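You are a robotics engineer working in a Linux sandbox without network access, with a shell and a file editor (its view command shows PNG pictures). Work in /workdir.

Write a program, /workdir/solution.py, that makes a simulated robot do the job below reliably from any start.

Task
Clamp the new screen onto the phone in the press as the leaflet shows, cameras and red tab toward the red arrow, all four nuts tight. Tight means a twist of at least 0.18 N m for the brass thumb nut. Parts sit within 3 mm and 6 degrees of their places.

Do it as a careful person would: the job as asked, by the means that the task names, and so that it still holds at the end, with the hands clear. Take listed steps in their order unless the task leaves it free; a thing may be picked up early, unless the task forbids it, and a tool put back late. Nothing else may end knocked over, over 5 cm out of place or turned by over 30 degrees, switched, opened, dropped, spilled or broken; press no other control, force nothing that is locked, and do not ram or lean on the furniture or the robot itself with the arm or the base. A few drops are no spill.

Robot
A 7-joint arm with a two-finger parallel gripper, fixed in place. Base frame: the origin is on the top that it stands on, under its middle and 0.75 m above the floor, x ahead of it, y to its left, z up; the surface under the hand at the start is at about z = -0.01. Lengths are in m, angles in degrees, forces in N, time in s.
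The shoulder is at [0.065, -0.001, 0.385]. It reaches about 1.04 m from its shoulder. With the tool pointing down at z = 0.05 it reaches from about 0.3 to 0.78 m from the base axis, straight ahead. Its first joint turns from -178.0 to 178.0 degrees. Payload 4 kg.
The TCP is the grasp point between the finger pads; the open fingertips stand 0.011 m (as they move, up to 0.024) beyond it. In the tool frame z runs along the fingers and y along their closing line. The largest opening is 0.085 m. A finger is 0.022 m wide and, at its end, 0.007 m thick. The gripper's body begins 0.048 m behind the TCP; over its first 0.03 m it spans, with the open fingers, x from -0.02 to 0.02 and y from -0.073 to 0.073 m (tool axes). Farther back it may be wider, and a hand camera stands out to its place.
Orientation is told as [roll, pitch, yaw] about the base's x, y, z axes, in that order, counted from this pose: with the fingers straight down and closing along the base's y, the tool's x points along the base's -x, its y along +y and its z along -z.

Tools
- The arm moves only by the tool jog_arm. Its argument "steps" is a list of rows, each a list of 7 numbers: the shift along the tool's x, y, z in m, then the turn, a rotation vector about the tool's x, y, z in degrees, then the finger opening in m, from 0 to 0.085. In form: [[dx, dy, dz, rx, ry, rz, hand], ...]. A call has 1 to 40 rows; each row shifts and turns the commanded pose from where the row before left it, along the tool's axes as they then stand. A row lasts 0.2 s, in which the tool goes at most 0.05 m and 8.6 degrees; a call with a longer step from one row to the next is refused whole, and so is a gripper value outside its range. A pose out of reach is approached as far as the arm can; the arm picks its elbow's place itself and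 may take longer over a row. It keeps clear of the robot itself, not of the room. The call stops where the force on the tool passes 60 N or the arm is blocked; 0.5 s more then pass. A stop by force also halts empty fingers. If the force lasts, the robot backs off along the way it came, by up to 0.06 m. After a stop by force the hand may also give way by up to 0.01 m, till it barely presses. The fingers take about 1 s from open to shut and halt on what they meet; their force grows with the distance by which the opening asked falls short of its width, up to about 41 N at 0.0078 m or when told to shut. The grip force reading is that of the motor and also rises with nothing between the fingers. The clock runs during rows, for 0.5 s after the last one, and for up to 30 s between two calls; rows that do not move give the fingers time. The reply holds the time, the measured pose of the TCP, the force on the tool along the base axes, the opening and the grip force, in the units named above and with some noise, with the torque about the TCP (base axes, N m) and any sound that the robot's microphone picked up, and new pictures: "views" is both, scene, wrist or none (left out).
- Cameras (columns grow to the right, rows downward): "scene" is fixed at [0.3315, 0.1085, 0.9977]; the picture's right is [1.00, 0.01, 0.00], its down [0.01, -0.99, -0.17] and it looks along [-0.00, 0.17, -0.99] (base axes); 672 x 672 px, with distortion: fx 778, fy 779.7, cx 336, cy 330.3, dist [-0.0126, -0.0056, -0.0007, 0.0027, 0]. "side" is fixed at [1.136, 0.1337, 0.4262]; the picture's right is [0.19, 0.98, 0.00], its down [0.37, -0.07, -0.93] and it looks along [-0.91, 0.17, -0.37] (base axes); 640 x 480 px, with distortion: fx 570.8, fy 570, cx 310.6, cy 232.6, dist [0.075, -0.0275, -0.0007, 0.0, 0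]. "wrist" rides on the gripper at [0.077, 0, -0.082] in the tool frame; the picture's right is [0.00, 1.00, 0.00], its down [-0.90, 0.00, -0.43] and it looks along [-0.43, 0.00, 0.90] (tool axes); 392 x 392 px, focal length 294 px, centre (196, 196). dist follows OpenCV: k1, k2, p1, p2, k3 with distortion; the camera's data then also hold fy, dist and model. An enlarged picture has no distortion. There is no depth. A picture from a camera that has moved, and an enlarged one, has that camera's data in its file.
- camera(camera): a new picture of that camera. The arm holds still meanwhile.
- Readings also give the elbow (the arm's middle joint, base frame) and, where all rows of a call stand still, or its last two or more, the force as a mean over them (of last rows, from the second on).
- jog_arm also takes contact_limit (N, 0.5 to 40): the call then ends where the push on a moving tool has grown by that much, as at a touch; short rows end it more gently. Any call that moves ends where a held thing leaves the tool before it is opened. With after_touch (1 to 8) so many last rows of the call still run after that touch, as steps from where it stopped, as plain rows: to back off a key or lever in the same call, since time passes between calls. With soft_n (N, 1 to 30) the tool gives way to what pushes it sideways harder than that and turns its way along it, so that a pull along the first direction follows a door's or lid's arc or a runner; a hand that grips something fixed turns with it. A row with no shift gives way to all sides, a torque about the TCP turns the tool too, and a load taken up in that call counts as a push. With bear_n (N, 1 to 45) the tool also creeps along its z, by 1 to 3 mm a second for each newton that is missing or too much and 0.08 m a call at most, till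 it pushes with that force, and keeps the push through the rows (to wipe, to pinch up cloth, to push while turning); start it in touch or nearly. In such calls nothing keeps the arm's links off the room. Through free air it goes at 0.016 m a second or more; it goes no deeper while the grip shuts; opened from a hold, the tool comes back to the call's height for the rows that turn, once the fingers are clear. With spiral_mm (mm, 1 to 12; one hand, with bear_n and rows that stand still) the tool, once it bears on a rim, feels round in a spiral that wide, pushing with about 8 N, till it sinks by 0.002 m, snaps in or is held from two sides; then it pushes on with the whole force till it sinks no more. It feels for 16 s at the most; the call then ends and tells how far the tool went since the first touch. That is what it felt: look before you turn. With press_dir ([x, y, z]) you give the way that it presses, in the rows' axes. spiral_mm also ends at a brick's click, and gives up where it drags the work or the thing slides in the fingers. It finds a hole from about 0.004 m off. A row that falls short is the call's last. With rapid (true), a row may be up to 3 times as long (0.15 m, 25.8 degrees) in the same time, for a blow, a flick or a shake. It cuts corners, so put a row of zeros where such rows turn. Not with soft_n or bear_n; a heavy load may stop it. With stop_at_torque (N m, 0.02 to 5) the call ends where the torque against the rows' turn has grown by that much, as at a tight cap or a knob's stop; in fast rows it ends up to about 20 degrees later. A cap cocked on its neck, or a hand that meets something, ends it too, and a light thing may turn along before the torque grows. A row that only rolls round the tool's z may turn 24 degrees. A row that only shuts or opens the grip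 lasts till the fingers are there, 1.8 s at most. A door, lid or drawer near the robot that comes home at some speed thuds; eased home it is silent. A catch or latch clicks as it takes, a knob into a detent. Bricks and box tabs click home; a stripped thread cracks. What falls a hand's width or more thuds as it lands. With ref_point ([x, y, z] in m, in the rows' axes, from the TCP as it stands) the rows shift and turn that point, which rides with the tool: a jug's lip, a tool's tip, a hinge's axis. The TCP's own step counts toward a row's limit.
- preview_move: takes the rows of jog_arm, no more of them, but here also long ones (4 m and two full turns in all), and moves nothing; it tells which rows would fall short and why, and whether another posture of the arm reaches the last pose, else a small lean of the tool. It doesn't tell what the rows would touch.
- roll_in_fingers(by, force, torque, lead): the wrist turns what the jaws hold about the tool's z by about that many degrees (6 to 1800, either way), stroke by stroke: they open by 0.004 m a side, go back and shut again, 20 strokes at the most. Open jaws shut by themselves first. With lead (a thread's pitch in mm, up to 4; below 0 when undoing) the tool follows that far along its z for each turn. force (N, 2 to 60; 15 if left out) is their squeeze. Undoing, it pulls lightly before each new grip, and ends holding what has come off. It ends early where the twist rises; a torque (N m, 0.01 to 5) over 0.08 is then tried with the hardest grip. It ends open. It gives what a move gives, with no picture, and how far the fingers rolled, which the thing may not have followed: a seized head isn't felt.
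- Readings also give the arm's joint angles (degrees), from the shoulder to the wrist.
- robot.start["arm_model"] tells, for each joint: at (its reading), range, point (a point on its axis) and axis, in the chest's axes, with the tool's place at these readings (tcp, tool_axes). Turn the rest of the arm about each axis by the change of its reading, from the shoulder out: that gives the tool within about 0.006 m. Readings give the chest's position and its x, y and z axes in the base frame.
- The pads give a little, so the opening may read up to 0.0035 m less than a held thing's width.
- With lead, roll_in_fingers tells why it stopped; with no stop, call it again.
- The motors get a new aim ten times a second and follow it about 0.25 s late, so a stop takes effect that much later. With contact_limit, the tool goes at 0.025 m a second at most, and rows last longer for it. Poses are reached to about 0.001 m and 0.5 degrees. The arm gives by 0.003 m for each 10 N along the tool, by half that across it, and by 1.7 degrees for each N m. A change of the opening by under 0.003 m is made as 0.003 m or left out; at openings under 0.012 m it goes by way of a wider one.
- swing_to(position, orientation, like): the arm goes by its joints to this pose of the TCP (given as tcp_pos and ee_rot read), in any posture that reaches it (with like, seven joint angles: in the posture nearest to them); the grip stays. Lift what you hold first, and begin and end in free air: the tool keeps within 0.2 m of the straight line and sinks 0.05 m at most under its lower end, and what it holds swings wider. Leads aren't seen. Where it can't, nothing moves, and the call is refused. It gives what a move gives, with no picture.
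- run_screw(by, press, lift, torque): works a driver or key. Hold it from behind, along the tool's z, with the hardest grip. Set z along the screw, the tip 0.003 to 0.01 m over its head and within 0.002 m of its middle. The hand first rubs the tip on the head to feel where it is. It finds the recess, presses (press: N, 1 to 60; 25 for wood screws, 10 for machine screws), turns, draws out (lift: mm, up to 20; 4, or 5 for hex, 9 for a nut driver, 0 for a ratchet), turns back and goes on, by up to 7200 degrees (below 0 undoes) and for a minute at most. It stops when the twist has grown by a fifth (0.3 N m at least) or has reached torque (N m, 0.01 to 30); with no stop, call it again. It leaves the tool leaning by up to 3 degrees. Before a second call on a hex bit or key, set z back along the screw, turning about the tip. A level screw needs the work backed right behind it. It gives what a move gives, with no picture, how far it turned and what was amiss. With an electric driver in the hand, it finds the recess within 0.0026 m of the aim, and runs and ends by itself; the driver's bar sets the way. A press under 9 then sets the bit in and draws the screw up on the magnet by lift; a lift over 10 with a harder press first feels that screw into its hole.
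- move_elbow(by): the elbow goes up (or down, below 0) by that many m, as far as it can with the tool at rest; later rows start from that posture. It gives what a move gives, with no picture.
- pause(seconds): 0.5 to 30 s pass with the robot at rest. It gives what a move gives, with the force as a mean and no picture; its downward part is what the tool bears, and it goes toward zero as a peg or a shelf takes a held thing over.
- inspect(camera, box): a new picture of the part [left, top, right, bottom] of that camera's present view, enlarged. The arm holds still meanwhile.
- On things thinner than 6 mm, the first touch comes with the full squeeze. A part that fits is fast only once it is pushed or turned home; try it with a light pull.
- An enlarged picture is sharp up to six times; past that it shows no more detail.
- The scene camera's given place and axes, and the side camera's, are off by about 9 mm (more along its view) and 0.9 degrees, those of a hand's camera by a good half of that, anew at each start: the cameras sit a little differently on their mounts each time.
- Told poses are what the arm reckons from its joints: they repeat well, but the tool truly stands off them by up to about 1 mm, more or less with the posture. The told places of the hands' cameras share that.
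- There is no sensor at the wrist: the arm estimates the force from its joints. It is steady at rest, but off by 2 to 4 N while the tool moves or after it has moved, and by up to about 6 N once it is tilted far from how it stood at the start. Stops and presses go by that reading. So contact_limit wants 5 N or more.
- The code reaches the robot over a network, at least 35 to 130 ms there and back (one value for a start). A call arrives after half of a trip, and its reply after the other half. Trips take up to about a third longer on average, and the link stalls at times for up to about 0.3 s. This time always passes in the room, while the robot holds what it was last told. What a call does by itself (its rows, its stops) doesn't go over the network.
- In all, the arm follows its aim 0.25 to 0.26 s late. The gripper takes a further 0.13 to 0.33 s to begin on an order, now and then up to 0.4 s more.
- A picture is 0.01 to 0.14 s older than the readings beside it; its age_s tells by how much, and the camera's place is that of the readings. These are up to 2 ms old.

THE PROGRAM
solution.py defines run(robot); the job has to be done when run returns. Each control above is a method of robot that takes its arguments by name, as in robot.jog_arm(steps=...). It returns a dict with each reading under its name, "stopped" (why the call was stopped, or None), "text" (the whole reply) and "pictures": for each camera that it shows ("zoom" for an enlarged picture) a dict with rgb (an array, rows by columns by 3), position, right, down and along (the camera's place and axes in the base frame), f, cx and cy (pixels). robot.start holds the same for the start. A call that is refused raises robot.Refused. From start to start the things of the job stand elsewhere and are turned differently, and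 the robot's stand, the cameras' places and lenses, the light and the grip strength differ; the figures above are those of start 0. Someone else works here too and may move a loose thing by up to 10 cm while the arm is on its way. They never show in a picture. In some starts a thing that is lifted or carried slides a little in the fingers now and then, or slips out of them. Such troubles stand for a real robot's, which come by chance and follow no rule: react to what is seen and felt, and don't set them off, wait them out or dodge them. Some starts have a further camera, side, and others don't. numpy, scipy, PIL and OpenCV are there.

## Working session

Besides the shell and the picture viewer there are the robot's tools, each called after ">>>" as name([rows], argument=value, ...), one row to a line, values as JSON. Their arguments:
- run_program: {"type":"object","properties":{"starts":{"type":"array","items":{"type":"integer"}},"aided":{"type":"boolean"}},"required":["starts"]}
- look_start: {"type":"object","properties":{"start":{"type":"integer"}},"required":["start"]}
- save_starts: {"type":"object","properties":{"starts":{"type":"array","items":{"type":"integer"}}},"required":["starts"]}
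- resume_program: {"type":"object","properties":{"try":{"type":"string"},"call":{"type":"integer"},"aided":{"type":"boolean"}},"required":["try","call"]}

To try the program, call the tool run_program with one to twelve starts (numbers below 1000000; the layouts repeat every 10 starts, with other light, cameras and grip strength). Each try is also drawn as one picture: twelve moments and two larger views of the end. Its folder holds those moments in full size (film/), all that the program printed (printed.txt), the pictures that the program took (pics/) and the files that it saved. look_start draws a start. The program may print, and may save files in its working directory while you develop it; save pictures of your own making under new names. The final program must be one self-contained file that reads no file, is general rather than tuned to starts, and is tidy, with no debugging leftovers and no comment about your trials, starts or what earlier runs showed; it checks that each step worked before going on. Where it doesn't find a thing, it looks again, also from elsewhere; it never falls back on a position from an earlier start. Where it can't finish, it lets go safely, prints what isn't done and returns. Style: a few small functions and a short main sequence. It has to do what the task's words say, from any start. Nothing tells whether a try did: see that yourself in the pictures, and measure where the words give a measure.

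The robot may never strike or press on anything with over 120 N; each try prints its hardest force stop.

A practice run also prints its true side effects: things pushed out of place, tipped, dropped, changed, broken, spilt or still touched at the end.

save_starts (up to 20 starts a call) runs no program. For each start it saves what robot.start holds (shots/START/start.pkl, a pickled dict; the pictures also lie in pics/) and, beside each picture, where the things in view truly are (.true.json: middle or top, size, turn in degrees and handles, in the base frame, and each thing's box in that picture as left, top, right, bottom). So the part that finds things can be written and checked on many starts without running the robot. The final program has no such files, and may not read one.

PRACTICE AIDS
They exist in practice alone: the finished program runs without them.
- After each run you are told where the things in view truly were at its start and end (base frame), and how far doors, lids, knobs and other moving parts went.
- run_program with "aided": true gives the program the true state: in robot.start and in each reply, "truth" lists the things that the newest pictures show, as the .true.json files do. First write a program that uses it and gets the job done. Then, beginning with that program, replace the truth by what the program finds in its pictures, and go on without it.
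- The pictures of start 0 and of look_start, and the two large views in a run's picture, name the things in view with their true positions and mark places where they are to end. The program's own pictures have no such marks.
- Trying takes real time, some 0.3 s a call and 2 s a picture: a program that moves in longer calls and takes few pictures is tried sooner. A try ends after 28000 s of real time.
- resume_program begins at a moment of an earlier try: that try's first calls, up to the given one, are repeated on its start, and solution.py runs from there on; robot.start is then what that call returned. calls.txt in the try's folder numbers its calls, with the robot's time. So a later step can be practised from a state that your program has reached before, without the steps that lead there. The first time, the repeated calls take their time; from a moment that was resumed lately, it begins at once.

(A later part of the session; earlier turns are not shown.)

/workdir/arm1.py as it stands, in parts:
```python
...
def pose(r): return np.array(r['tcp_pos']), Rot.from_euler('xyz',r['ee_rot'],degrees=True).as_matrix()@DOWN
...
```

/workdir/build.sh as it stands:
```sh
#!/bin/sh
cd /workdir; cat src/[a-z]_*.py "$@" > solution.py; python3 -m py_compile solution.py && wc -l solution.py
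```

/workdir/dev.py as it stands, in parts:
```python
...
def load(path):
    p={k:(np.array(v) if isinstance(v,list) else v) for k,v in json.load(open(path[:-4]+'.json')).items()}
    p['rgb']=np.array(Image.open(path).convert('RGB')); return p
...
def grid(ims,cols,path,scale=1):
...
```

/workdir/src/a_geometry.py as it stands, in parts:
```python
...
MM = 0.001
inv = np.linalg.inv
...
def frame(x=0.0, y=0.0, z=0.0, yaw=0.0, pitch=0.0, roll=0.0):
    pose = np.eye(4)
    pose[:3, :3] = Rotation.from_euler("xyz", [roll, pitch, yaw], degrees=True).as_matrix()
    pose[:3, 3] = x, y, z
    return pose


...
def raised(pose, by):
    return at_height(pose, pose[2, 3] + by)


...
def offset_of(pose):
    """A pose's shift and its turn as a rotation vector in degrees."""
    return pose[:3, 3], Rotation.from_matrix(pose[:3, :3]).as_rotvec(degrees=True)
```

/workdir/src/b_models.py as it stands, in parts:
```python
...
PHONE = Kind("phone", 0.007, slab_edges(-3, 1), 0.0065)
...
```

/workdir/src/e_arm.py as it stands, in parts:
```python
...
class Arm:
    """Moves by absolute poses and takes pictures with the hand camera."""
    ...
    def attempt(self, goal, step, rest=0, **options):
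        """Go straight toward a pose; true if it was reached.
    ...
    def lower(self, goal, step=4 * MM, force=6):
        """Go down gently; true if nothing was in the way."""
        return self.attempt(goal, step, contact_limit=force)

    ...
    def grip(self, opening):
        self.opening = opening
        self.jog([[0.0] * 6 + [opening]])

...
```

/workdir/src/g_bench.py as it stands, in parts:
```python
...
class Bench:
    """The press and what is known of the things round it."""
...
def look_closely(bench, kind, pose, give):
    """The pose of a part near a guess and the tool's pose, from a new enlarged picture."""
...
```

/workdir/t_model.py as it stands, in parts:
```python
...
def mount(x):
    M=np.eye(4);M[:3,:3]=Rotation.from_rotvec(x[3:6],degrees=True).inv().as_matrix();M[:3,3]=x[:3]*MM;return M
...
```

```bash
cd /workdir; cut -c1-230 runs/010_start1/log.txt | head -90
```

```text
   0.9    mv   (405.5,-353.8,320.0 y180.00 t0.00) True [0.2 0.3 0.1] [0. 0. 0.] [ -42   29    5   84   -3   67 -131] [-0.1  2.7 -0.7] 0.0853 
   5.0    mv   (450.7,-298.4,320.0 y-45.00 t0.00) True [0.5 0.2 0.1] [0.2 0.  0.1] [-54  31 -27  83  14  68 -19] [-0.4 -0.2  0.4] 0.0853 
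   5.8    mv   (450.7,-298.4,309.2 y-45.00 t0.00) True [-0.  -0.1  0.2] [ 0.1 -0.1  0. ] [-53  32 -26  84  15  66 -20] [-0.8  0.4 -0.5] 0.0853 
   7.6    mv   (427.3,-275.0,199.2 y-45.00 t0.00) True [ 0.  -0.4  0.3] [ 0.1 -0.1  0. ] [-52  37 -24 100  19  47 -25] [-1.7 -1.9  0. ] 0.0853 
   7.6   fit 1 (418.1,-277.9,18.7 y-45.04 t0.51) d [ 2.  -2.3  8. ] [-0.4  0.3 -0. ] share 0.94
  11.1    mv   (417.0,-279.5,208.7 y-125.04 t0.00) True [-0.2 -0.3 -0.3] [ 0.3 -0.  -0.1] [-39  32  -1 101   1  45 -87] [ 0.9 -0.4 -0.7] 0.0853 
  11.1   fit 2 (420.7,-277.0,18.4 y-45.07 t0.39) d [ 0.7 -5.4  6.9] [-0.   0.4 -0.1] share 0.99
  14.5    mv   (366.5,-332.3,208.7 y-45.04 t0.00) True [ 0.7 -0.1 -0.7] [-0.1  0.1 -0. ] [-63  35 -24 101  18  47 -14] [0.4 1.3 0. ] 0.0853 
  14.5   fit 3 (418.2,-278.1,18.1 y-45.01 t0.49) d [ 1.3 -5.5  4.4] [-0.4  0.2 -0. ] share 0.99
  18.4    mv   (419.3,-276.2,208.7 y54.96 t0.00) True [-0.1 -0.2  0.1] [ 0.  -0.2  0.2] [-68  43 -49 100  39  55  57] [-0.6  1.3 -0.9] 0.0853 
  18.4   fit 4 (419.6,-281.0,18.6 y-45.04 t0.32) d [-1.   0.   4.8] [-0.  -0.3 -0. ] share 0.95
  22.2    mv   (462.0,-236.9,208.7 y-45.04 t0.00) True [ 0.  -0.6 -0.5] [ 0.1 -0.3  0.3] [-46  36 -23  97  18  49 -30] [-1.  -0.1 -0.5] 0.0853 
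  22.2   fit 5 (418.2,-278.3,19.2 y-45.03 t0.33) d [ 0.6 -1.3  5.5] [-0.3  0.2 -0. ] share 0.98
  22.2 MOUNT [ 1.2 -1.1 -0.7] [ 0.1 -0.4 -0.2] (420.1,-279.0,18.7 y-45.05 t0.00) ['[-0.3  0.1 -0.1] [-0.   0.2  0. ]', '[ 0.1  0.1 -0.3] [-0.1 -0.  -0. ]', '[ 0.   0.1 -0.1] [-0.   0.1  0. ]', '[ 0.   0.  -0.2] [ 0.   0.1 -0. ]', 
  23.9    mv   (420.1,-279.0,158.2 y-45.05 t0.00) True [ 0.1  0.  -0. ] [ 0.1 -0.2  0. ] [-51  40 -21 102  20  40 -25] [-0.3  0.  -2.2] 0.0585 
  25.4    mv   (420.1,-279.0,68.2 y-45.05 t0.00) True [ 0.2 -0.2 -0.2] [ 0.1 -0.2  0. ] [-48  50 -15 104  25  28 -29] [-0.6  1.7 -0.3] 0.0585 
  28.8    mv L (420.1,-279.0,3.2 y-45.05 t0.00) False [  0.4  -0.2 -31.7] [ 0.1 -0.2  0. ] [-46  54 -13 104  26  24 -30] [-1.5  1.2  0.8] 0.0585 stopped in row 14: the force on the tool changed by as much as was asked; the command
  28.8 PRESS (420.1,-279.0,15.4 y-45.05 t0.00) [ 1.2 -2.5  2.3] [ 0.1 -0.4 -0.2]
  30.4    mv   (420.2,-279.1,129.4 y-45.07 t0.07) True [-0.6  0.9 -0.2] [-0. -0.  0.] [-50  43 -18 103  21  36 -26] [-0.7  1.5 -2.4] 0.0585 
  32.8    mv   (280.2,-167.2,305.4 y-45.05 t0.00) True [-0.7 -0.7  0. ] [-0.   0.2  0. ] [-65   4 -30 123   3  52 -11] [ 0.   1.  -2.5] 0.0585 
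  32.8   fit 6 (316.9,-90.1,15.5 y-39.15 t0.06) d [-0.2 -0.4  1. ] [ 0.1  0.  -0.1] share 0.91
  32.8 FOUND black cushion (316.9,-90.1,15.5 y-39.15 t0.06)
  36.6    mv   (316.9,-90.1,129.4 y-39.15 t0.06) True [-0.2  0.2  0.5] [0.  0.  0.2] [-28  31 -11 138  29  12 -49] [-3.   1.5  0.1] 0.0723 
  38.1    mv   (316.9,-90.1,54.9 y-39.15 t0.06) True [ 0.1 -0.1  0.9] [-0.4 -0.1 -0.4] [-15  46   4 139  30  -6 -50] [-0.2  0.5 -0.1] 0.0723 
  38.1   fit 7 (315.9,-89.9,15.4 y-39.25 t0.06) d [-0.8 -0.5 -0. ] [ 0.   0.  -0.1] share 0.99
  40.1    mv L (315.9,-89.9,30.4 y-39.25 t0.00) True [0.5 1.3 0.2] [ 0.1 -0.2  0.1] [-13  51   8 139  33 -11 -53] [-0.2  0.5 -1. ] 0.0723 
  42.0    grip 0 0.058 34.1
  42.0 PICKED black cushion (315.9,-89.9,15.4 y-39.25 t0.00) hold [ 0.  -0.4 15.6] [-0.  -0.3  0.2]
  43.6    mv   (315.8,-90.4,129.4 y-39.30 t0.07) True [-0.2 -0.  -0.7] [-0.1  0.3 -0.2] [-28  31 -12 138  31  12 -51] [ 0.   1.6 -0.8] 0.058 
  45.8    mv   (419.7,-279.2,129.4 y-44.90 t0.30) True [0.2 1.  0.9] [0.2 0.2 0.1] [-53  44 -23 104  27  36 -31] [ 0.2  2.1 -0.5] 0.058 
  45.8   fit 8 (418.6,-280.3,112.8 y-45.05 t0.04) d [-0.4 -1.  -0.1] [-0.2  0.2  0.1] share 0.91
  48.0    mv   (419.4,-278.9,66.4 y-44.94 t0.68) True [-0.9  0.5  0.5] [ 0.1 -0.   0.1] [-50  51 -18 105  30  27 -34] [ 1.3  2.1 -0.9] 0.058 
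  51.1    mv L (419.4,-278.9,34.9 y-44.94 t0.68) True [ 0.8 -0.3 -1.8] [ 0.2 -0.1  0.1] [-48  54 -15 104  31  24 -34] [0.9 2.7 2.9] 0.058 
  51.1 INSERTED black cushion hold [ 0.4 -0.3 16. ] [-0.1 -0.5  0.1] at [0.7 0.4 0.3] [ 0.2  0.1 -0.1]
  52.7    grip 0.067 0.0668 0.1
  54.3    mv   (419.7,-279.0,129.4 y-44.96 t0.66) True [-0.2  0.5  0.6] [ 0.1 -0.1  0. ] [-52  44 -22 104  26  36 -29] [ 0.1 -0.1 -0.4] 0.0668 
  55.3    mv   (419.5,-279.0,129.4 y-44.97 t0.66) True [-0.1  0.1  0.2] [ 0.2 -0.1  0. ] [-52  44 -22 104  25  36 -29] [-0.4 -0.6  1. ] 0.0668 
  56.2    mv   (419.5,-279.0,95.4 y-44.97 t0.66) True [ 0.9 -0.1  0.8] [-0.3  0.   0. ] [-50  47 -19 104  27  31 -31] [-1.3 -1.   1.5] 0.0668 
  56.2   fit 9 (419.5,-279.3,20.9 y-45.06 t0.13) d [-0.2 -0.6  0.5] [ 0.1  0.  -0. ] share 0.93
  56.2 CARRIED black cushion True
  57.4    mv   (419.8,-279.2,129.4 y-44.98 t0.64) True [-0.8  0.1 -0.2] [-0.2  0.1  0. ] [-52  44 -22 104  27  36 -31] [ 0.   1.5 -1.5] 0.0668 
  59.8    mv   (280.2,-167.2,305.4 y-45.05 t0.00) True [-0.2 -0.5  0.4] [ 0.1 -0.1 -0.1] [-70   5 -35 122   3  52 -12] [-1.   0.3 -0.8] 0.0668 
  59.8   fit 10 (258.3,-160.6,17.3 y-39.18 t0.06) d [ 0.7 -0.   0.9] [ 0.   0.1 -0.1] share 0.90
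  59.8 FOUND phone (258.3,-160.6,17.3 y-39.18 t0.06)
  63.5    mv   (258.3,-160.6,129.4 y-39.18 t0.06) True [-0.6 -0.1  0.5] [ 0.2 -0.  -0.2] [-48  30 -12 141  36  10 -36] [ 0.9  1.6 -0.7] 0.072 
  64.8    mv   (258.3,-160.6,56.8 y-39.18 t0.06) True [1.  0.9 0.2] [ 0.1 -0.  -0.1] [-33  46   8 142  37 -10 -37] [0.7 1.8 0.8] 0.072 
  64.8   fit 11 (256.9,-160.3,17.3 y-39.05 t0.07) d [-1.2 -0.7 -0. ] [-0.   0.   0.1] share 0.94
  66.9    mv L (256.9,-160.3,30.2 y-39.05 t0.00) True [0.2 1.  0. ] [ 0.1 -0.1 -0. ] [-29  52  14 142  39 -17 -38] [-0.5  0.7 -1. ] 0.072 
  68.8    grip 0 0.0567 32.9
  68.8 PICKED phone (256.9,-160.3,17.3 y-39.05 t0.00) hold [-0.5 -0.8 15.1] [-0.3 -0.  -0.1]
  70.3    mv   (256.7,-160.6,129.4 y-39.03 t0.04) True [ 0.6  0.3 -0.4] [-0.2  0.1  0.1] [-49  30 -13 141  39  10 -40] [-0.2  0.5 -2. ] 0.0567 
  72.4    mv   (419.8,-280.0,129.4 y-45.11 t0.30) False [-0.1 -0.5 -0.1] [ 0.  -0.1  0.1] [-54  44 -24 103  28  37 -31] [-0.5 -0.8  1. ] 0.0408 stopped in row 7: the held thing left the tool; the commanded pose is now the measured
  72.4 !! carry_in stopped in row 7: the held thing left the tool; the commanded pose is now the measured one
  74.2    grip 0.067 0.0668 0.2
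  76.7    mv   (280.2,-167.2,305.4 y-45.05 t0.00) True [ 0.1 -0.2 -0.3] [ 0.1 -0.1  0.1] [-72   5 -37 122   4  53 -12] [ 1.1 -1.9 -0.6] 0.0668 
  80.5    mv   (350.7,-393.5,305.4 y-45.05 t0.00) True [0.1 0.2 0.5] [ 0.2 -0.2  0.1] [-73  33 -31  85  18  66  -6] [-0.5  0.8  0.6] 0.0668 
  80.5   fit 12 (441.0,-298.9,16.5 y-45.40 t0.01) d [2.  0.1 0.1] [ 0.  -0.   2.6] share 0.45
  80.5   fit 13 (411.4,-221.6,14.8 y44.88 t0.18) d [ 2.7  0.1 -1.6] [ 0.   0.2 -3.1] share 0.52
  85.0    mv   (513.5,-231.0,305.4 y-45.05 t0.00) True [-0.6 -0.5  0.9] [ 0.1 -0.2  0.1] [-41  34 -24  81  14  67 -29] [-0.6  0.4 -1.3] 0.0668 
  85.0   fit 14 (408.1,-275.6,15.3 y-31.15 t0.05) d [-0.6  0.5 -1.1] [ 0.  -0.   1.9] share 0.38
  85.0   fit 15 (430.0,-308.1,16.6 y-49.02 t0.01) d [1.5 0.  0.2] [ 0. -0. -1.] share 0.29
  85.0    no reach (576.9,-478.6,305.4 y-45.05 t0.00) -14
  88.3    mv   (289.1,-150.1,305.4 y-10.05 t0.00) True [-0.1 -0.1  0.6] [-0.3 -0.2 -0.1] [-67   5 -36 123   4  52  18] [ 0.1  0.8 -0.5] 0.0668 
  92.2    mv   (359.6,-376.4,305.4 y-10.05 t0.00) True [1.1 0.8 0.1] [ 0.2 -0.  -0.2] [-69  31 -28  87  15  65  28] [-1.2  0.8 -0.9] 0.0668 
  92.2   fit 16 (421.4,-267.7,16.8 y-27.14 t0.01) d [ 0.2 -1.7  0.4] [ 0.   0.  -0.1] share 0.43
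  95.3    mv   (522.4,-214.0,305.4 y-10.05 t0.00) True [ 0.7  0.  -0.3] [ 0.  -0.  -0.2] [-41  35 -28  81  17  68   1] [-0.9 -0.3  0.6] 0.0668 
  95.3   fit 17 (410.7,-275.3,16.5 y-30.96 t0.02) d [-0.7  0.2  0. ] [-0.  -0.   2.1] share 0.53
  95.3   fit 18 (419.3,-316.2,17.4 y-53.62 t0.03) d [-0.7 -1.2  1. ] [-0.   0.   0.4] share 0.27
  99.4    mv   (585.8,-461.5,305.4 y-10.05 t0.00) True [-0.2 -0.4 -0.5] [-0.1  0.2 -0.2] [-41  71 -22   1  22 107  31] [-1.2  1.6  0. ] 0.0668 
 104.3    mv   (263.1,-176.0,305.4 y-80.05 t0.00) True [-0.3 -0.8 -0.1] [-0.1  0.1  0.2] [-52   2 -12 124   1  52 -40] [ 0.5  1.6 -1.6] 0.0668 
 107.3    mv   (333.6,-402.4,305.4 y-80.05 t0.00) True [ 0.4 -0.5 -0.2] [-0.2 -0.   0.2] [-60  29  -7  86   4  64 -27] [ 0.8 -0.4 -0.4] 0.0668 
 107.3   fit 19 (445.4,-293.8,16.7 y-45.09 t0.03) d [ 1.1 -1.2  0.3] [0. 0. 3.] share 0.34
 107.3   fit 20 (430.3,-229.2,16.3 y142.17 t0.03) d [ 0.7 -2.7 -0.1] [ 0.   0.  -1.8] share 0.38
 107.3   fit 21 (414.4,-274.3,17.0 y-135.13 t0.07) d [-1.3 -1.3  0.6] [ 0.   0.1 -0.1] share 0.38
 107.3   fit 22 (418.4,-261.2,16.3 y168.64 t0.02) d [ 0.1 -0.5 -0.1] [ 0.  -0.  -2.3] share 0.28
 110.7    mv   (496.4,-239.9,305.4 y-80.05 t0.00) True [-0.7 -0.2  0.1] [-0.3 -0.   0.1] [-35  31 -10  84   5  65 -56] [-1.8  2.  -1. ] 0.0668 
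 110.7   fit 23 (416.8,-270.7,16.2 y-28.10 t0.01) d [-0.9  0.9 -0.2] [-0.   0.   1.9] share 0.48
 114.6    mv   (559.8,-487.4,305.4 y-80.05 t0.00) True [ 0.  -0.9 -0.4] [-0.   0.2  0. ] [-44  70  -7   2   7 106 -35] [-0.7  1.3 -1.3] 0.0668 
 114.6 !! search no loose phone was found
 114.6 !! pick_up no loose phone was found
 114.6 !! carry_in no loose phone was found
 116.3    grip 0.067 0.0668 0.1
 120.3    mv   (280.2,-167.2,305.4 y-45.05 t0.00) True [0.1 0.8 0.3] [-0.1  0.1  0. ] [-55   4 -18 123   1  52  -9] [-2.1  0.1 -0.3] 0.0668 
 123.4    mv   (350.7,-393.5,305.4 y-45.05 t0.00) True [0.7 0.1 0.1] [ 0. -0.  0.] [-62  30 -13  85   7  64   2] [ 0.9  2.3 -0.3] 0.0668 
 123.4   fit 24 (440.9,-298.9,16.9 y-45.18 t0.03) d [1.9 2.  0.5] [0.  0.  2.9] share 0.48
 123.4   fit 25 (413.0,-260.2,16.1 y165.20 t0.01) d [ 0.7  1.1 -0.3] [ 0.  -0.   0.3] share 0.24
 126.7    mv   (513.5,-231.0,305.4 y-45.05 t0.00) True [ 0.4 -0.3  0.1] [-0.1 -0.   0. ] [-36  33 -15  81   9  66 -25] [-3.2  0.6 -1. ] 0.0668 
 126.7   fit 26 (409.3,-276.2,15.7 y-31.39 t0.02) d [ 0.7  0.7 -0.7] [ 0.  -0.   1.7] share 0.48
 126.7    no reach (576.9,-478.6,305.4 y-45.05 t0.00) -10
 130.0    mv   (289.1,-150.1,305.4 y-10.05 t0.00) True [-0.8  0.2  0.9] [-0.1  0.1 -0.1] [-54   4 -22 123   2  52  21] [-0.9  1.1 -0.3] 0.0668 
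```

```bash
cd /workdir; ls runs/010_start1/pics | grep png | head -24 | tr '\n' ' '; python3 -c "
from dev import *;import glob
fs=sorted(glob.glob('runs/010_start1/pics/*.png'))
fs=[f for f in fs if '000_' not in f]
grid([load(f)['rgb'] for f in [fs[i] for i in (7,8,10,12,13,15,16,19)]],4,'v/a.png')"; sed -n 36,52p runs/010_start1/calls.txt | cut -c1-160
```

```text
000_scene.png 000_side.png 000_wrist.png 006_wrist.png 009_zoom.png 011_zoom.png 014_zoom.png 016_zoom.png 025_wrist.png 031_zoom.png 038_zoom.png 047_zoom.png 051_wrist.png 057_zoom.png 067_wrist.png 072_wrist.png 077_wrist.png 082_wrist.png 086_wrist.png 090_wrist.png 093_wrist.png 097_wrist.png 100_wrist.png 104_wrist.png 36 56.2 s jog_arm
37 56.3 s inspect
38 56.4 s preview_move
39 57.4 s jog_arm
40 59.8 s jog_arm
41 59.9 s camera
42 60.6 s preview_move
43 61.5 s move_elbow
44 63.5 s jog_arm
45 64.8 s jog_arm
46 64.9 s inspect
47 66.9 s jog_arm
48 68.8 s jog_arm
49 70.3 s jog_arm
50 72.4 s jog_arm
51 74.2 s jog_arm
52 74.3 s preview_move
```

View /workdir/v/a.png

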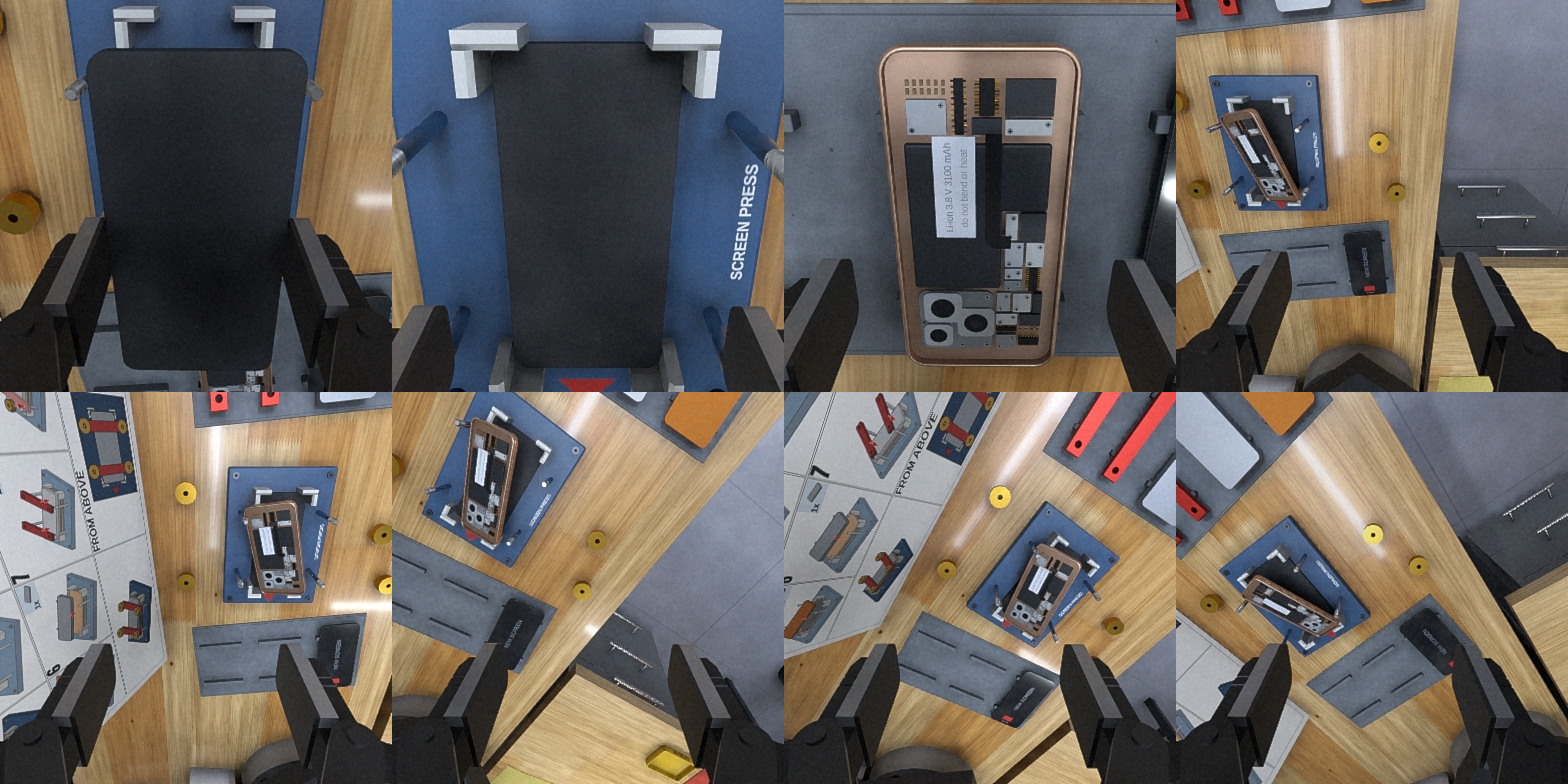

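```bash
cd /workdir; cat > resume.py <<'E'


def resumed(robot, press, mount=(0,)*6, opening=None):
    r = robot.camera(camera='wrist')
    class R:
        start = {**robot.start, 'pictures': r['pictures']}
        Refused = robot.Refused
        def __getattr__(s, k): return getattr(robot, k)
    arm = Arm(R())
    m = np.eye(4); m[:3, 3] = np.array(mount[:3]) * MM; m[:3, :3] = Rotation.from_rotvec(mount[3:], degrees=True).as_matrix()
    arm.mount = m
    arm.opening = arm.reading['width'] if opening is None else opening
    return arm, Bench(arm, frame(*np.array(press[:3]) * MM, press[3]))
E
cat > exp.py <<'E'
def run(robot):
    arm, bench = resumed(robot, (420.1,-279.0,15.4,-45.05), (1.2,-2.5,2.3,0.1,-0.4,-0.2), 0)
    hold = inv(arm.pose) @ frame(.2569,-.1603,.0173,-39.05)
    def look():
        try:
            seen, tool = look_closely(bench, PHONE, arm.pose @ hold, [3,1,1,1,1,.3])
            a, b = offset_of(inv(hold) @ inv(tool) @ seen); print(arm.reading['clock'], arm.reading['width'], a*1e3, b)
        except Trouble as e: print(arm.reading['clock'], arm.reading['width'], e)
    look()
    start = arm.aim
    for z in (0.005, 0.01, 0.02, 0.02, 0.02, 0.04, 0.04, 0.04, 0.04, 0.02, 0.02, 0.02):
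        ok = arm.attempt(raised(start, z), 0.02, rest=2); look()
        if not ok: print(arm.reading['stopped']); break
E
./build.sh debug.py resume.py exp.py
```

```text
932 solution.py
```

>>> resume_program(try="runs/010_start1", call=48)

```text
start 1: the program ran to its end; ended at 85 s after 26 calls; force stops 0; side effects: pr phone is still touched; picture: runs/011_start1/film.png
truly, at the start (base frame, m): black rubber cushion middle [0.317, -0.09, 0.013], turned -39.0 degrees; screenless phone middle [0.259, -0.161, 0.014], turned -39.0 degrees; new screen middle [0.203, -0.229, 0.012], turned -39.0 degrees; orange silicone pad middle [0.48, -0.536, 0.013], turned -40.0 degrees; pressure plate middle [0.537, -0.469, 0.015], turned -40.0 degrees; red clamp bar middle [0.588, -0.408, 0.015], turned -40.0 degrees; red clamp bar middle [0.623, -0.366, 0.015], turned -40.0 degrees; brass thumb nut middle [0.33, -0.383, 0.008], turned 164.0 degrees; brass thumb nut middle [0.262, -0.35, 0.008], turned 159.0 degrees; brass thumb nut middle [0.462, -0.157, 0.008], turned 95.0 degrees; brass thumb nut middle [0.544, -0.242, 0.008], turned 113.0 degrees; grey press parts mat middle [0.547, -0.457, 0.005], turned -40.0 degrees; screen press leaflet middle [0.607, -0.099, 0.133], turned -41.0 degrees; grey phone mat middle [0.26, -0.16, 0.005], turned -39.0 degrees
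truly, at the end (base frame, m): black rubber cushion middle [0.42, -0.28, 0.019], turned -45.0 degrees; screenless phone middle [0.258, -0.163, 0.034], turned -39.0 degrees; new screen middle [0.203, -0.229, 0.012], turned -39.0 degrees; orange silicone pad middle [0.48, -0.536, 0.013], turned -40.0 degrees; pressure plate middle [0.537, -0.469, 0.015], turned -40.0 degrees; red clamp bar middle [0.588, -0.408, 0.015], turned -40.0 degrees; red clamp bar middle [0.623, -0.366, 0.015], turned -40.0 degrees; brass thumb nut middle [0.33, -0.383, 0.008], turned 164.0 degrees; brass thumb nut middle [0.262, -0.35, 0.008], turned 159.0 degrees; brass thumb nut middle [0.462, -0.157, 0.008], turned 95.0 degrees; brass thumb nut middle [0.544, -0.242, 0.008], turned 113.0 degrees; grey phone mat middle [0.26, -0.16, 0.005], turned -39.0 degrees; screen box middle [0.103, 0.145, 0.025], turned -49.0 degrees; screen press leaflet middle [0.607, -0.099, 0.133], turned -41.0 degrees; grey press parts mat middle [0.547, -0.457, 0.005], turned -40.0 degrees
68.8 0.0567 [ 0.4 -1.4  0.3] [-0.4  0.5  0.1]
70.1 0.0567 [ 0.4 -1.4  0.2] [-0.4  0.5  0.1]
71.4 0.0567 [ 0.4 -1.4  0.2] [-0.4  0.5  0.2]
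72.7 0.0567 [ 0.4 -1.4  0.2] [-0.4  0.5  0.2]
74.0 0.0567 [ 0.4 -1.4  0.2] [-0.4  0.5  0.2]
75.3 0.0567 [ 0.4 -1.4  0.2] [-0.5  0.5  0.2]
76.8 0.0567 [ 0.4 -0.9  0.2] [-0.2  0.5 -0.6]
78.1 0.0567 [ 0.4 -0.9  0.1] [-0.2  0.6 -0.6]
79.4 0.0567 [ 0.4 -0.9  0.1] [-0.2  0.5 -0.6]
80.7 0.0567 [ 0.4 -0.9  0.1] [-0.2  0.5 -0.6]
82.2 0.0567 [ 0.4 -1.4  0.1] [-0.5  0.5  0.2]
83.5 0.0567 [ 0.4 -1.4  0.1] [-0.5  0.5  0.2]
84.8 0.0567 [ 0.4 -1.4  0.1] [-0.5  0.5  0.2]
```

```bash
cd /workdir; cat > exp.py <<'E'
def run(robot):
    arm, bench = resumed(robot, (420.1,-279.0,15.4,-45.05), (1.2,-2.5,2.3,0.1,-0.4,-0.2), 0)
    hold = inv(arm.pose) @ frame(.2569,-.1603,.0173,-39.05)
    def look():
        try:
            seen, tool = look_closely(bench, PHONE, arm.pose @ hold, [3,1,1,1,1,.3])
            a, b = offset_of(inv(hold) @ inv(tool) @ seen); print(arm.reading['clock'], arm.pose[:3,3]*1e3, arm.reading['width'], a*1e3, b)
        except Trouble as e: print(arm.reading['clock'], arm.pose[:3,3]*1e3, arm.reading['width'], e)
    start = arm.aim
    for x, z in ((0,.06),(0,.1),(.03,.1),(.06,.1),(.09,.1),(.12,.1),(.15,.1),(.2,.1),(.1,.1),(0,.1),(.2,.1)):
        ok = arm.attempt(raised(start @ frame(x=x), z), 0.01); look()
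        if not ok: print(arm.reading['stopped']); break
E
./build.sh debug.py resume.py exp.py
```

```text
931 solution.py
```

>>> resume_program(try="runs/010_start1", call=48)

```text
start 1: the program ran to its end; ended at 92 s after 23 calls; force stops 0; side effects: pr phone is still touched; picture: runs/012_start1/film.png
truly, at the start (base frame, m): black rubber cushion middle [0.317, -0.09, 0.013], turned -39.0 degrees; screenless phone middle [0.259, -0.161, 0.014], turned -39.0 degrees; new screen middle [0.203, -0.229, 0.012], turned -39.0 degrees; orange silicone pad middle [0.48, -0.536, 0.013], turned -40.0 degrees; pressure plate middle [0.537, -0.469, 0.015], turned -40.0 degrees; red clamp bar middle [0.588, -0.408, 0.015], turned -40.0 degrees; red clamp bar middle [0.623, -0.366, 0.015], turned -40.0 degrees; brass thumb nut middle [0.33, -0.383, 0.008], turned 164.0 degrees; brass thumb nut middle [0.262, -0.35, 0.008], turned 159.0 degrees; brass thumb nut middle [0.462, -0.157, 0.008], turned 95.0 degrees; brass thumb nut middle [0.544, -0.242, 0.008], turned 113.0 degrees; grey press parts mat middle [0.547, -0.457, 0.005], turned -40.0 degrees; screen press leaflet middle [0.607, -0.099, 0.133], turned -41.0 degrees; grey phone mat middle [0.26, -0.16, 0.005], turned -39.0 degrees
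truly, at the end (base frame, m): black rubber cushion middle [0.42, -0.28, 0.019], turned -45.0 degrees; screenless phone middle [0.413, -0.288, 0.114], turned -39.0 degrees; new screen middle [0.203, -0.229, 0.012], turned -39.0 degrees; orange silicone pad middle [0.48, -0.536, 0.013], turned -40.0 degrees; pressure plate middle [0.537, -0.469, 0.015], turned -40.0 degrees; red clamp bar middle [0.588, -0.408, 0.015], turned -40.0 degrees; red clamp bar middle [0.623, -0.366, 0.015], turned -40.0 degrees; brass thumb nut middle [0.33, -0.383, 0.008], turned 164.0 degrees; brass thumb nut middle [0.262, -0.35, 0.008], turned 159.0 degrees; brass thumb nut middle [0.462, -0.157, 0.008], turned 95.0 degrees; brass thumb nut middle [0.544, -0.242, 0.008], turned 113.0 degrees; grey phone mat middle [0.26, -0.16, 0.005], turned -39.0 degrees; grey press parts mat middle [0.547, -0.457, 0.005], turned -40.0 degrees; screen press leaflet middle [0.607, -0.099, 0.133], turned -41.0 degrees; wall charger middle [0.699, -0.569, 0.011], turned -45.0 degrees; return label middle [0.766, -0.506, 0.053], turned -45.0 degrees
70.6 [ 257.2 -160.3   90.4] 0.0567 [ 0.3 -1.1 -0.5] [-0.1  1.  -0.8]
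72.3 [ 257.3 -160.2  130.9] 0.0567 [ 0.3 -1.5 -0.3] [-0.5  0.9 -0. ]
73.8 [ 280.5 -179.6  131.3] 0.0567 [ 0.4 -1.4  0.1] [-0.5  0.5  0.1]
75.3 [ 303.5 -198.2  131.8] 0.0567 [ 0.3 -1.  -0.2] [-0.2  0.8 -0.7]
76.8 [ 326.6 -218.6  132.1] 0.0567 [ 0.3 -1.4 -0.2] [-0.4  0.8  0. ]
78.3 [ 349.4 -237.1  131.4] 0.0567 [ 0.2 -1.3 -0.7] [-0.6  1.2  0.3]
79.8 [ 373.1 -255.7  132.1] 0.0567 [ 0.3 -1.4 -0. ] [-0.6  0.6  0.3]
81.7 [ 411.8 -287.4  132.1] 0.0567 [ 0.2 -1.3 -0.9] [-0.6  1.2  0.2]
84.4 [ 334.6 -224.5  132.7] 0.0567 [ 0.3 -1.3 -0.3] [-0.5  0.8 -0. ]
87.3 [ 256.8 -161.6  133.1] 0.0567 [ 0.3 -1.5 -0.4] [-0.6  0.8  0. ]
92.0 [ 412.6 -287.4  131.7] 0.0567 [ 0.2 -1.2 -0.5] [-0.6  0.9  0.4]
```

```bash
cd /workdir; cat > exp.py <<'E'
def run(robot):
    arm, bench = resumed(robot, (420.1,-279.0,15.4,-45.05), (1.2,-2.5,2.3,0.1,-0.4,-0.2), 0)
    hold = inv(arm.pose) @ frame(.2569,-.1603,.0173,-39.05)
    def look():
        try:
            seen, tool = look_closely(bench, PHONE, arm.pose @ hold, [3,1,1,1,1,.3])
            a, b = offset_of(inv(hold) @ inv(tool) @ seen); print(arm.reading['clock'], arm.pose[:3,3]*1e3, arm.reading['width'], a*1e3, b)
        except Trouble as e: print(arm.reading['clock'], arm.pose[:3,3]*1e3, arm.reading['width'], e)
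    start = arm.aim
    arm.attempt(raised(start, .1), 0.02)
    for x, s in ((.2,.02),(0,.02),(.2,.035),(0,.035),(.2,.035),(0,.035),(.2,.049),(0,.049),(.2,.049),(0,.049)):
        ok = arm.attempt(raised(start @ frame(x=x), .1), s, rest=1); look()
        if not ok: print(arm.reading['stopped']); break
E
./build.sh debug.py resume.py exp.py
```

```text
932 solution.py
```

>>> resume_program(try="runs/010_start1", call=48)

```text
start 1: the program ran to its end; ended at 81 s after 10 calls; force stops 0; side effects: none; picture: runs/013_start1/film.png
truly, at the start (base frame, m): black rubber cushion middle [0.317, -0.09, 0.013], turned -39.0 degrees; screenless phone middle [0.259, -0.161, 0.014], turned -39.0 degrees; new screen middle [0.203, -0.229, 0.012], turned -39.0 degrees; orange silicone pad middle [0.48, -0.536, 0.013], turned -40.0 degrees; pressure plate middle [0.537, -0.469, 0.015], turned -40.0 degrees; red clamp bar middle [0.588, -0.408, 0.015], turned -40.0 degrees; red clamp bar middle [0.623, -0.366, 0.015], turned -40.0 degrees; brass thumb nut middle [0.33, -0.383, 0.008], turned 164.0 degrees; brass thumb nut middle [0.262, -0.35, 0.008], turned 159.0 degrees; brass thumb nut middle [0.462, -0.157, 0.008], turned 95.0 degrees; brass thumb nut middle [0.544, -0.242, 0.008], turned 113.0 degrees; grey press parts mat middle [0.547, -0.457, 0.005], turned -40.0 degrees; screen press leaflet middle [0.607, -0.099, 0.133], turned -41.0 degrees; grey phone mat middle [0.26, -0.16, 0.005], turned -39.0 degrees
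truly, at the end (base frame, m): black rubber cushion middle [0.42, -0.28, 0.019], turned -45.0 degrees; screenless phone middle [0.305, -0.22, 0.027], turned -48.0 degrees; new screen middle [0.203, -0.229, 0.012], turned -39.0 degrees; orange silicone pad middle [0.48, -0.536, 0.013], turned -40.0 degrees; pressure plate middle [0.537, -0.469, 0.015], turned -40.0 degrees; red clamp bar middle [0.588, -0.408, 0.015], turned -40.0 degrees; red clamp bar middle [0.623, -0.366, 0.015], turned -40.0 degrees; brass thumb nut middle [0.33, -0.383, 0.008], turned 164.0 degrees; brass thumb nut middle [0.262, -0.35, 0.008], turned 159.0 degrees; brass thumb nut middle [0.462, -0.157, 0.008], turned 95.0 degrees; brass thumb nut middle [0.544, -0.242, 0.008], turned 113.0 degrees; grey phone mat middle [0.26, -0.16, 0.005], turned -39.0 degrees; screen press leaflet middle [0.607, -0.099, 0.133], turned -41.0 degrees; screen box middle [0.103, 0.145, 0.025], turned -49.0 degrees; grey press parts mat middle [0.547, -0.457, 0.005], turned -40.0 degrees
73.6 [ 412.9 -285.9  130.6] 0.0567 [ 0.2 -1.3 -0.9] [-0.6  1.2  0.2]
76.5 [ 256.8 -160.6  132.2] 0.0567 [ 0.3 -1.5 -0.3] [-0.5  0.9 -0. ]
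78.6 [ 413.  -287.1  131.1] 0.0567 [ 0.2 -1.3 -0.8] [-0.7  1.1  0.3]
80.5 [ 283.7 -182.2  132. ] 0.0127 the phone is not where it was expected
stopped in row 6: the held thing left the tool; the commanded pose is now the measured one
```

```bash
cd /workdir; cat > exp.py <<'E'
def run(robot):
    arm, bench = resumed(robot, (420.1,-279.0,15.4,-45.05), (1.2,-2.5,2.3,0.1,-0.4,-0.2), 0)
    arm.grip(0.07)
    arm.lower(raised(arm.aim,-0.005)); arm.grip(0)
    hold = inv(arm.pose) @ frame(.2579,-.1613,.0173,-39.05)
    def look():
        try:
            seen, tool = look_closely(bench, PHONE, arm.pose @ hold, [3,1,1,1,1,.3])
            a, b = offset_of(inv(hold) @ inv(tool) @ seen); print(arm.reading['clock'], arm.pose[:3,3]*1e3, arm.reading['width'], a*1e3, b)
        except Trouble as e: print(arm.reading['clock'], arm.pose[:3,3]*1e3, arm.reading['width'], e)
    start = arm.aim
    arm.attempt(raised(start, .105), 0.02)
    for x in (.2,0)*7:
        ok = arm.attempt(raised(start @ frame(x=x), .105), .035, rest=1); look()
        if not ok: print(arm.reading['stopped']); break
E
./build.sh debug.py resume.py exp.py
```

```text
934 solution.py
```

>>> resume_program(try="runs/010_start1", call=48)

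```text
start 1: the program ran to its end; ended at 104 s after 33 calls; force stops 0; side effects: pr phone is still touched; picture: runs/014_start1/film.png
truly, at the start (base frame, m): black rubber cushion middle [0.317, -0.09, 0.013], turned -39.0 degrees; screenless phone middle [0.259, -0.161, 0.014], turned -39.0 degrees; new screen middle [0.203, -0.229, 0.012], turned -39.0 degrees; orange silicone pad middle [0.48, -0.536, 0.013], turned -40.0 degrees; pressure plate middle [0.537, -0.469, 0.015], turned -40.0 degrees; red clamp bar middle [0.588, -0.408, 0.015], turned -40.0 degrees; red clamp bar middle [0.623, -0.366, 0.015], turned -40.0 degrees; brass thumb nut middle [0.33, -0.383, 0.008], turned 164.0 degrees; brass thumb nut middle [0.262, -0.35, 0.008], turned 159.0 degrees; brass thumb nut middle [0.462, -0.157, 0.008], turned 95.0 degrees; brass thumb nut middle [0.544, -0.242, 0.008], turned 113.0 degrees; grey press parts mat middle [0.547, -0.457, 0.005], turned -40.0 degrees; screen press leaflet middle [0.607, -0.099, 0.133], turned -41.0 degrees; grey phone mat middle [0.26, -0.16, 0.005], turned -39.0 degrees
truly, at the end (base frame, m): black rubber cushion middle [0.42, -0.28, 0.019], turned -45.0 degrees; screenless phone middle [0.259, -0.163, 0.119], turned -39.0 degrees; new screen middle [0.203, -0.229, 0.012], turned -39.0 degrees; orange silicone pad middle [0.48, -0.536, 0.013], turned -40.0 degrees; pressure plate middle [0.537, -0.469, 0.015], turned -40.0 degrees; red clamp bar middle [0.588, -0.408, 0.015], turned -40.0 degrees; red clamp bar middle [0.623, -0.366, 0.015], turned -40.0 degrees; brass thumb nut middle [0.33, -0.383, 0.008], turned 164.0 degrees; brass thumb nut middle [0.262, -0.35, 0.008], turned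 159.0 degrees; brass thumb nut middle [0.462, -0.157, 0.008], turned 95.0 degrees; brass thumb nut middle [0.544, -0.242, 0.008], turned 113.0 degrees; grey phone mat middle [0.26, -0.16, 0.005], turned -39.0 degrees; screen press leaflet middle [0.607, -0.099, 0.133], turned -41.0 degrees; screen box middle [0.103, 0.145, 0.025], turned -49.0 degrees; grey press parts mat middle [0.547, -0.457, 0.005], turned -40.0 degrees
76.9 [ 412.8 -287.4  130.1] 0.058 [-1.2 -0.6 -0.4] [ 0.2  0.9 -0.1]
79.0 [ 256.8 -160.2  130.9] 0.058 the phone is not where it was expected
81.1 [ 413.  -286.7  130.8] 0.058 [-1.3 -0.6 -0.7] [ 0.3  1.1 -0.3]
83.2 [ 257.2 -161.6  131. ] 0.058 [-1.  -1.1  0.1] [0.  0.5 0.2]
85.3 [ 411.8 -287.3  131.1] 0.058 [-0.7 -0.8 -1.1] [0.4 0.7 0.4]
87.4 [ 257.3 -161.8  131.6] 0.058 [-0.5 -0.9 -0.5] [0.3 0.5 0.2]
89.5 [ 412.4 -287.4  130.6] 0.058 [-0.6 -0.8 -1.1] [0.4 0.7 0.4]
91.6 [ 257.3 -160.7  132.2] 0.058 [-0.6 -1.2 -1.1] [0.4 0.7 0.1]
93.7 [ 412.3 -287.2  131.4] 0.058 [-0.6 -0.8 -1.1] [0.4 0.7 0.4]
95.8 [ 257.3 -161.1  131.9] 0.058 [-0.5 -1.  -0.6] [0.4 0.4 0.2]
98.0 [ 412.4 -287.5  131.7] 0.058 [-0.6 -0.8 -1.1] [0.4 0.7 0.4]
100.1 [ 257.4 -161.7  131.8] 0.058 [-0.4 -0.9 -0.5] [0.1 0.5 0.2]
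102.2 [ 412.6 -287.2  131.2] 0.058 [-0.5 -0.8 -1.2] [0.4 0.7 0.4]
104.3 [ 257.  -161.1  132.1] 0.058 [-0.4 -1.1 -0.7] [0.5 0.4 0.2]
```

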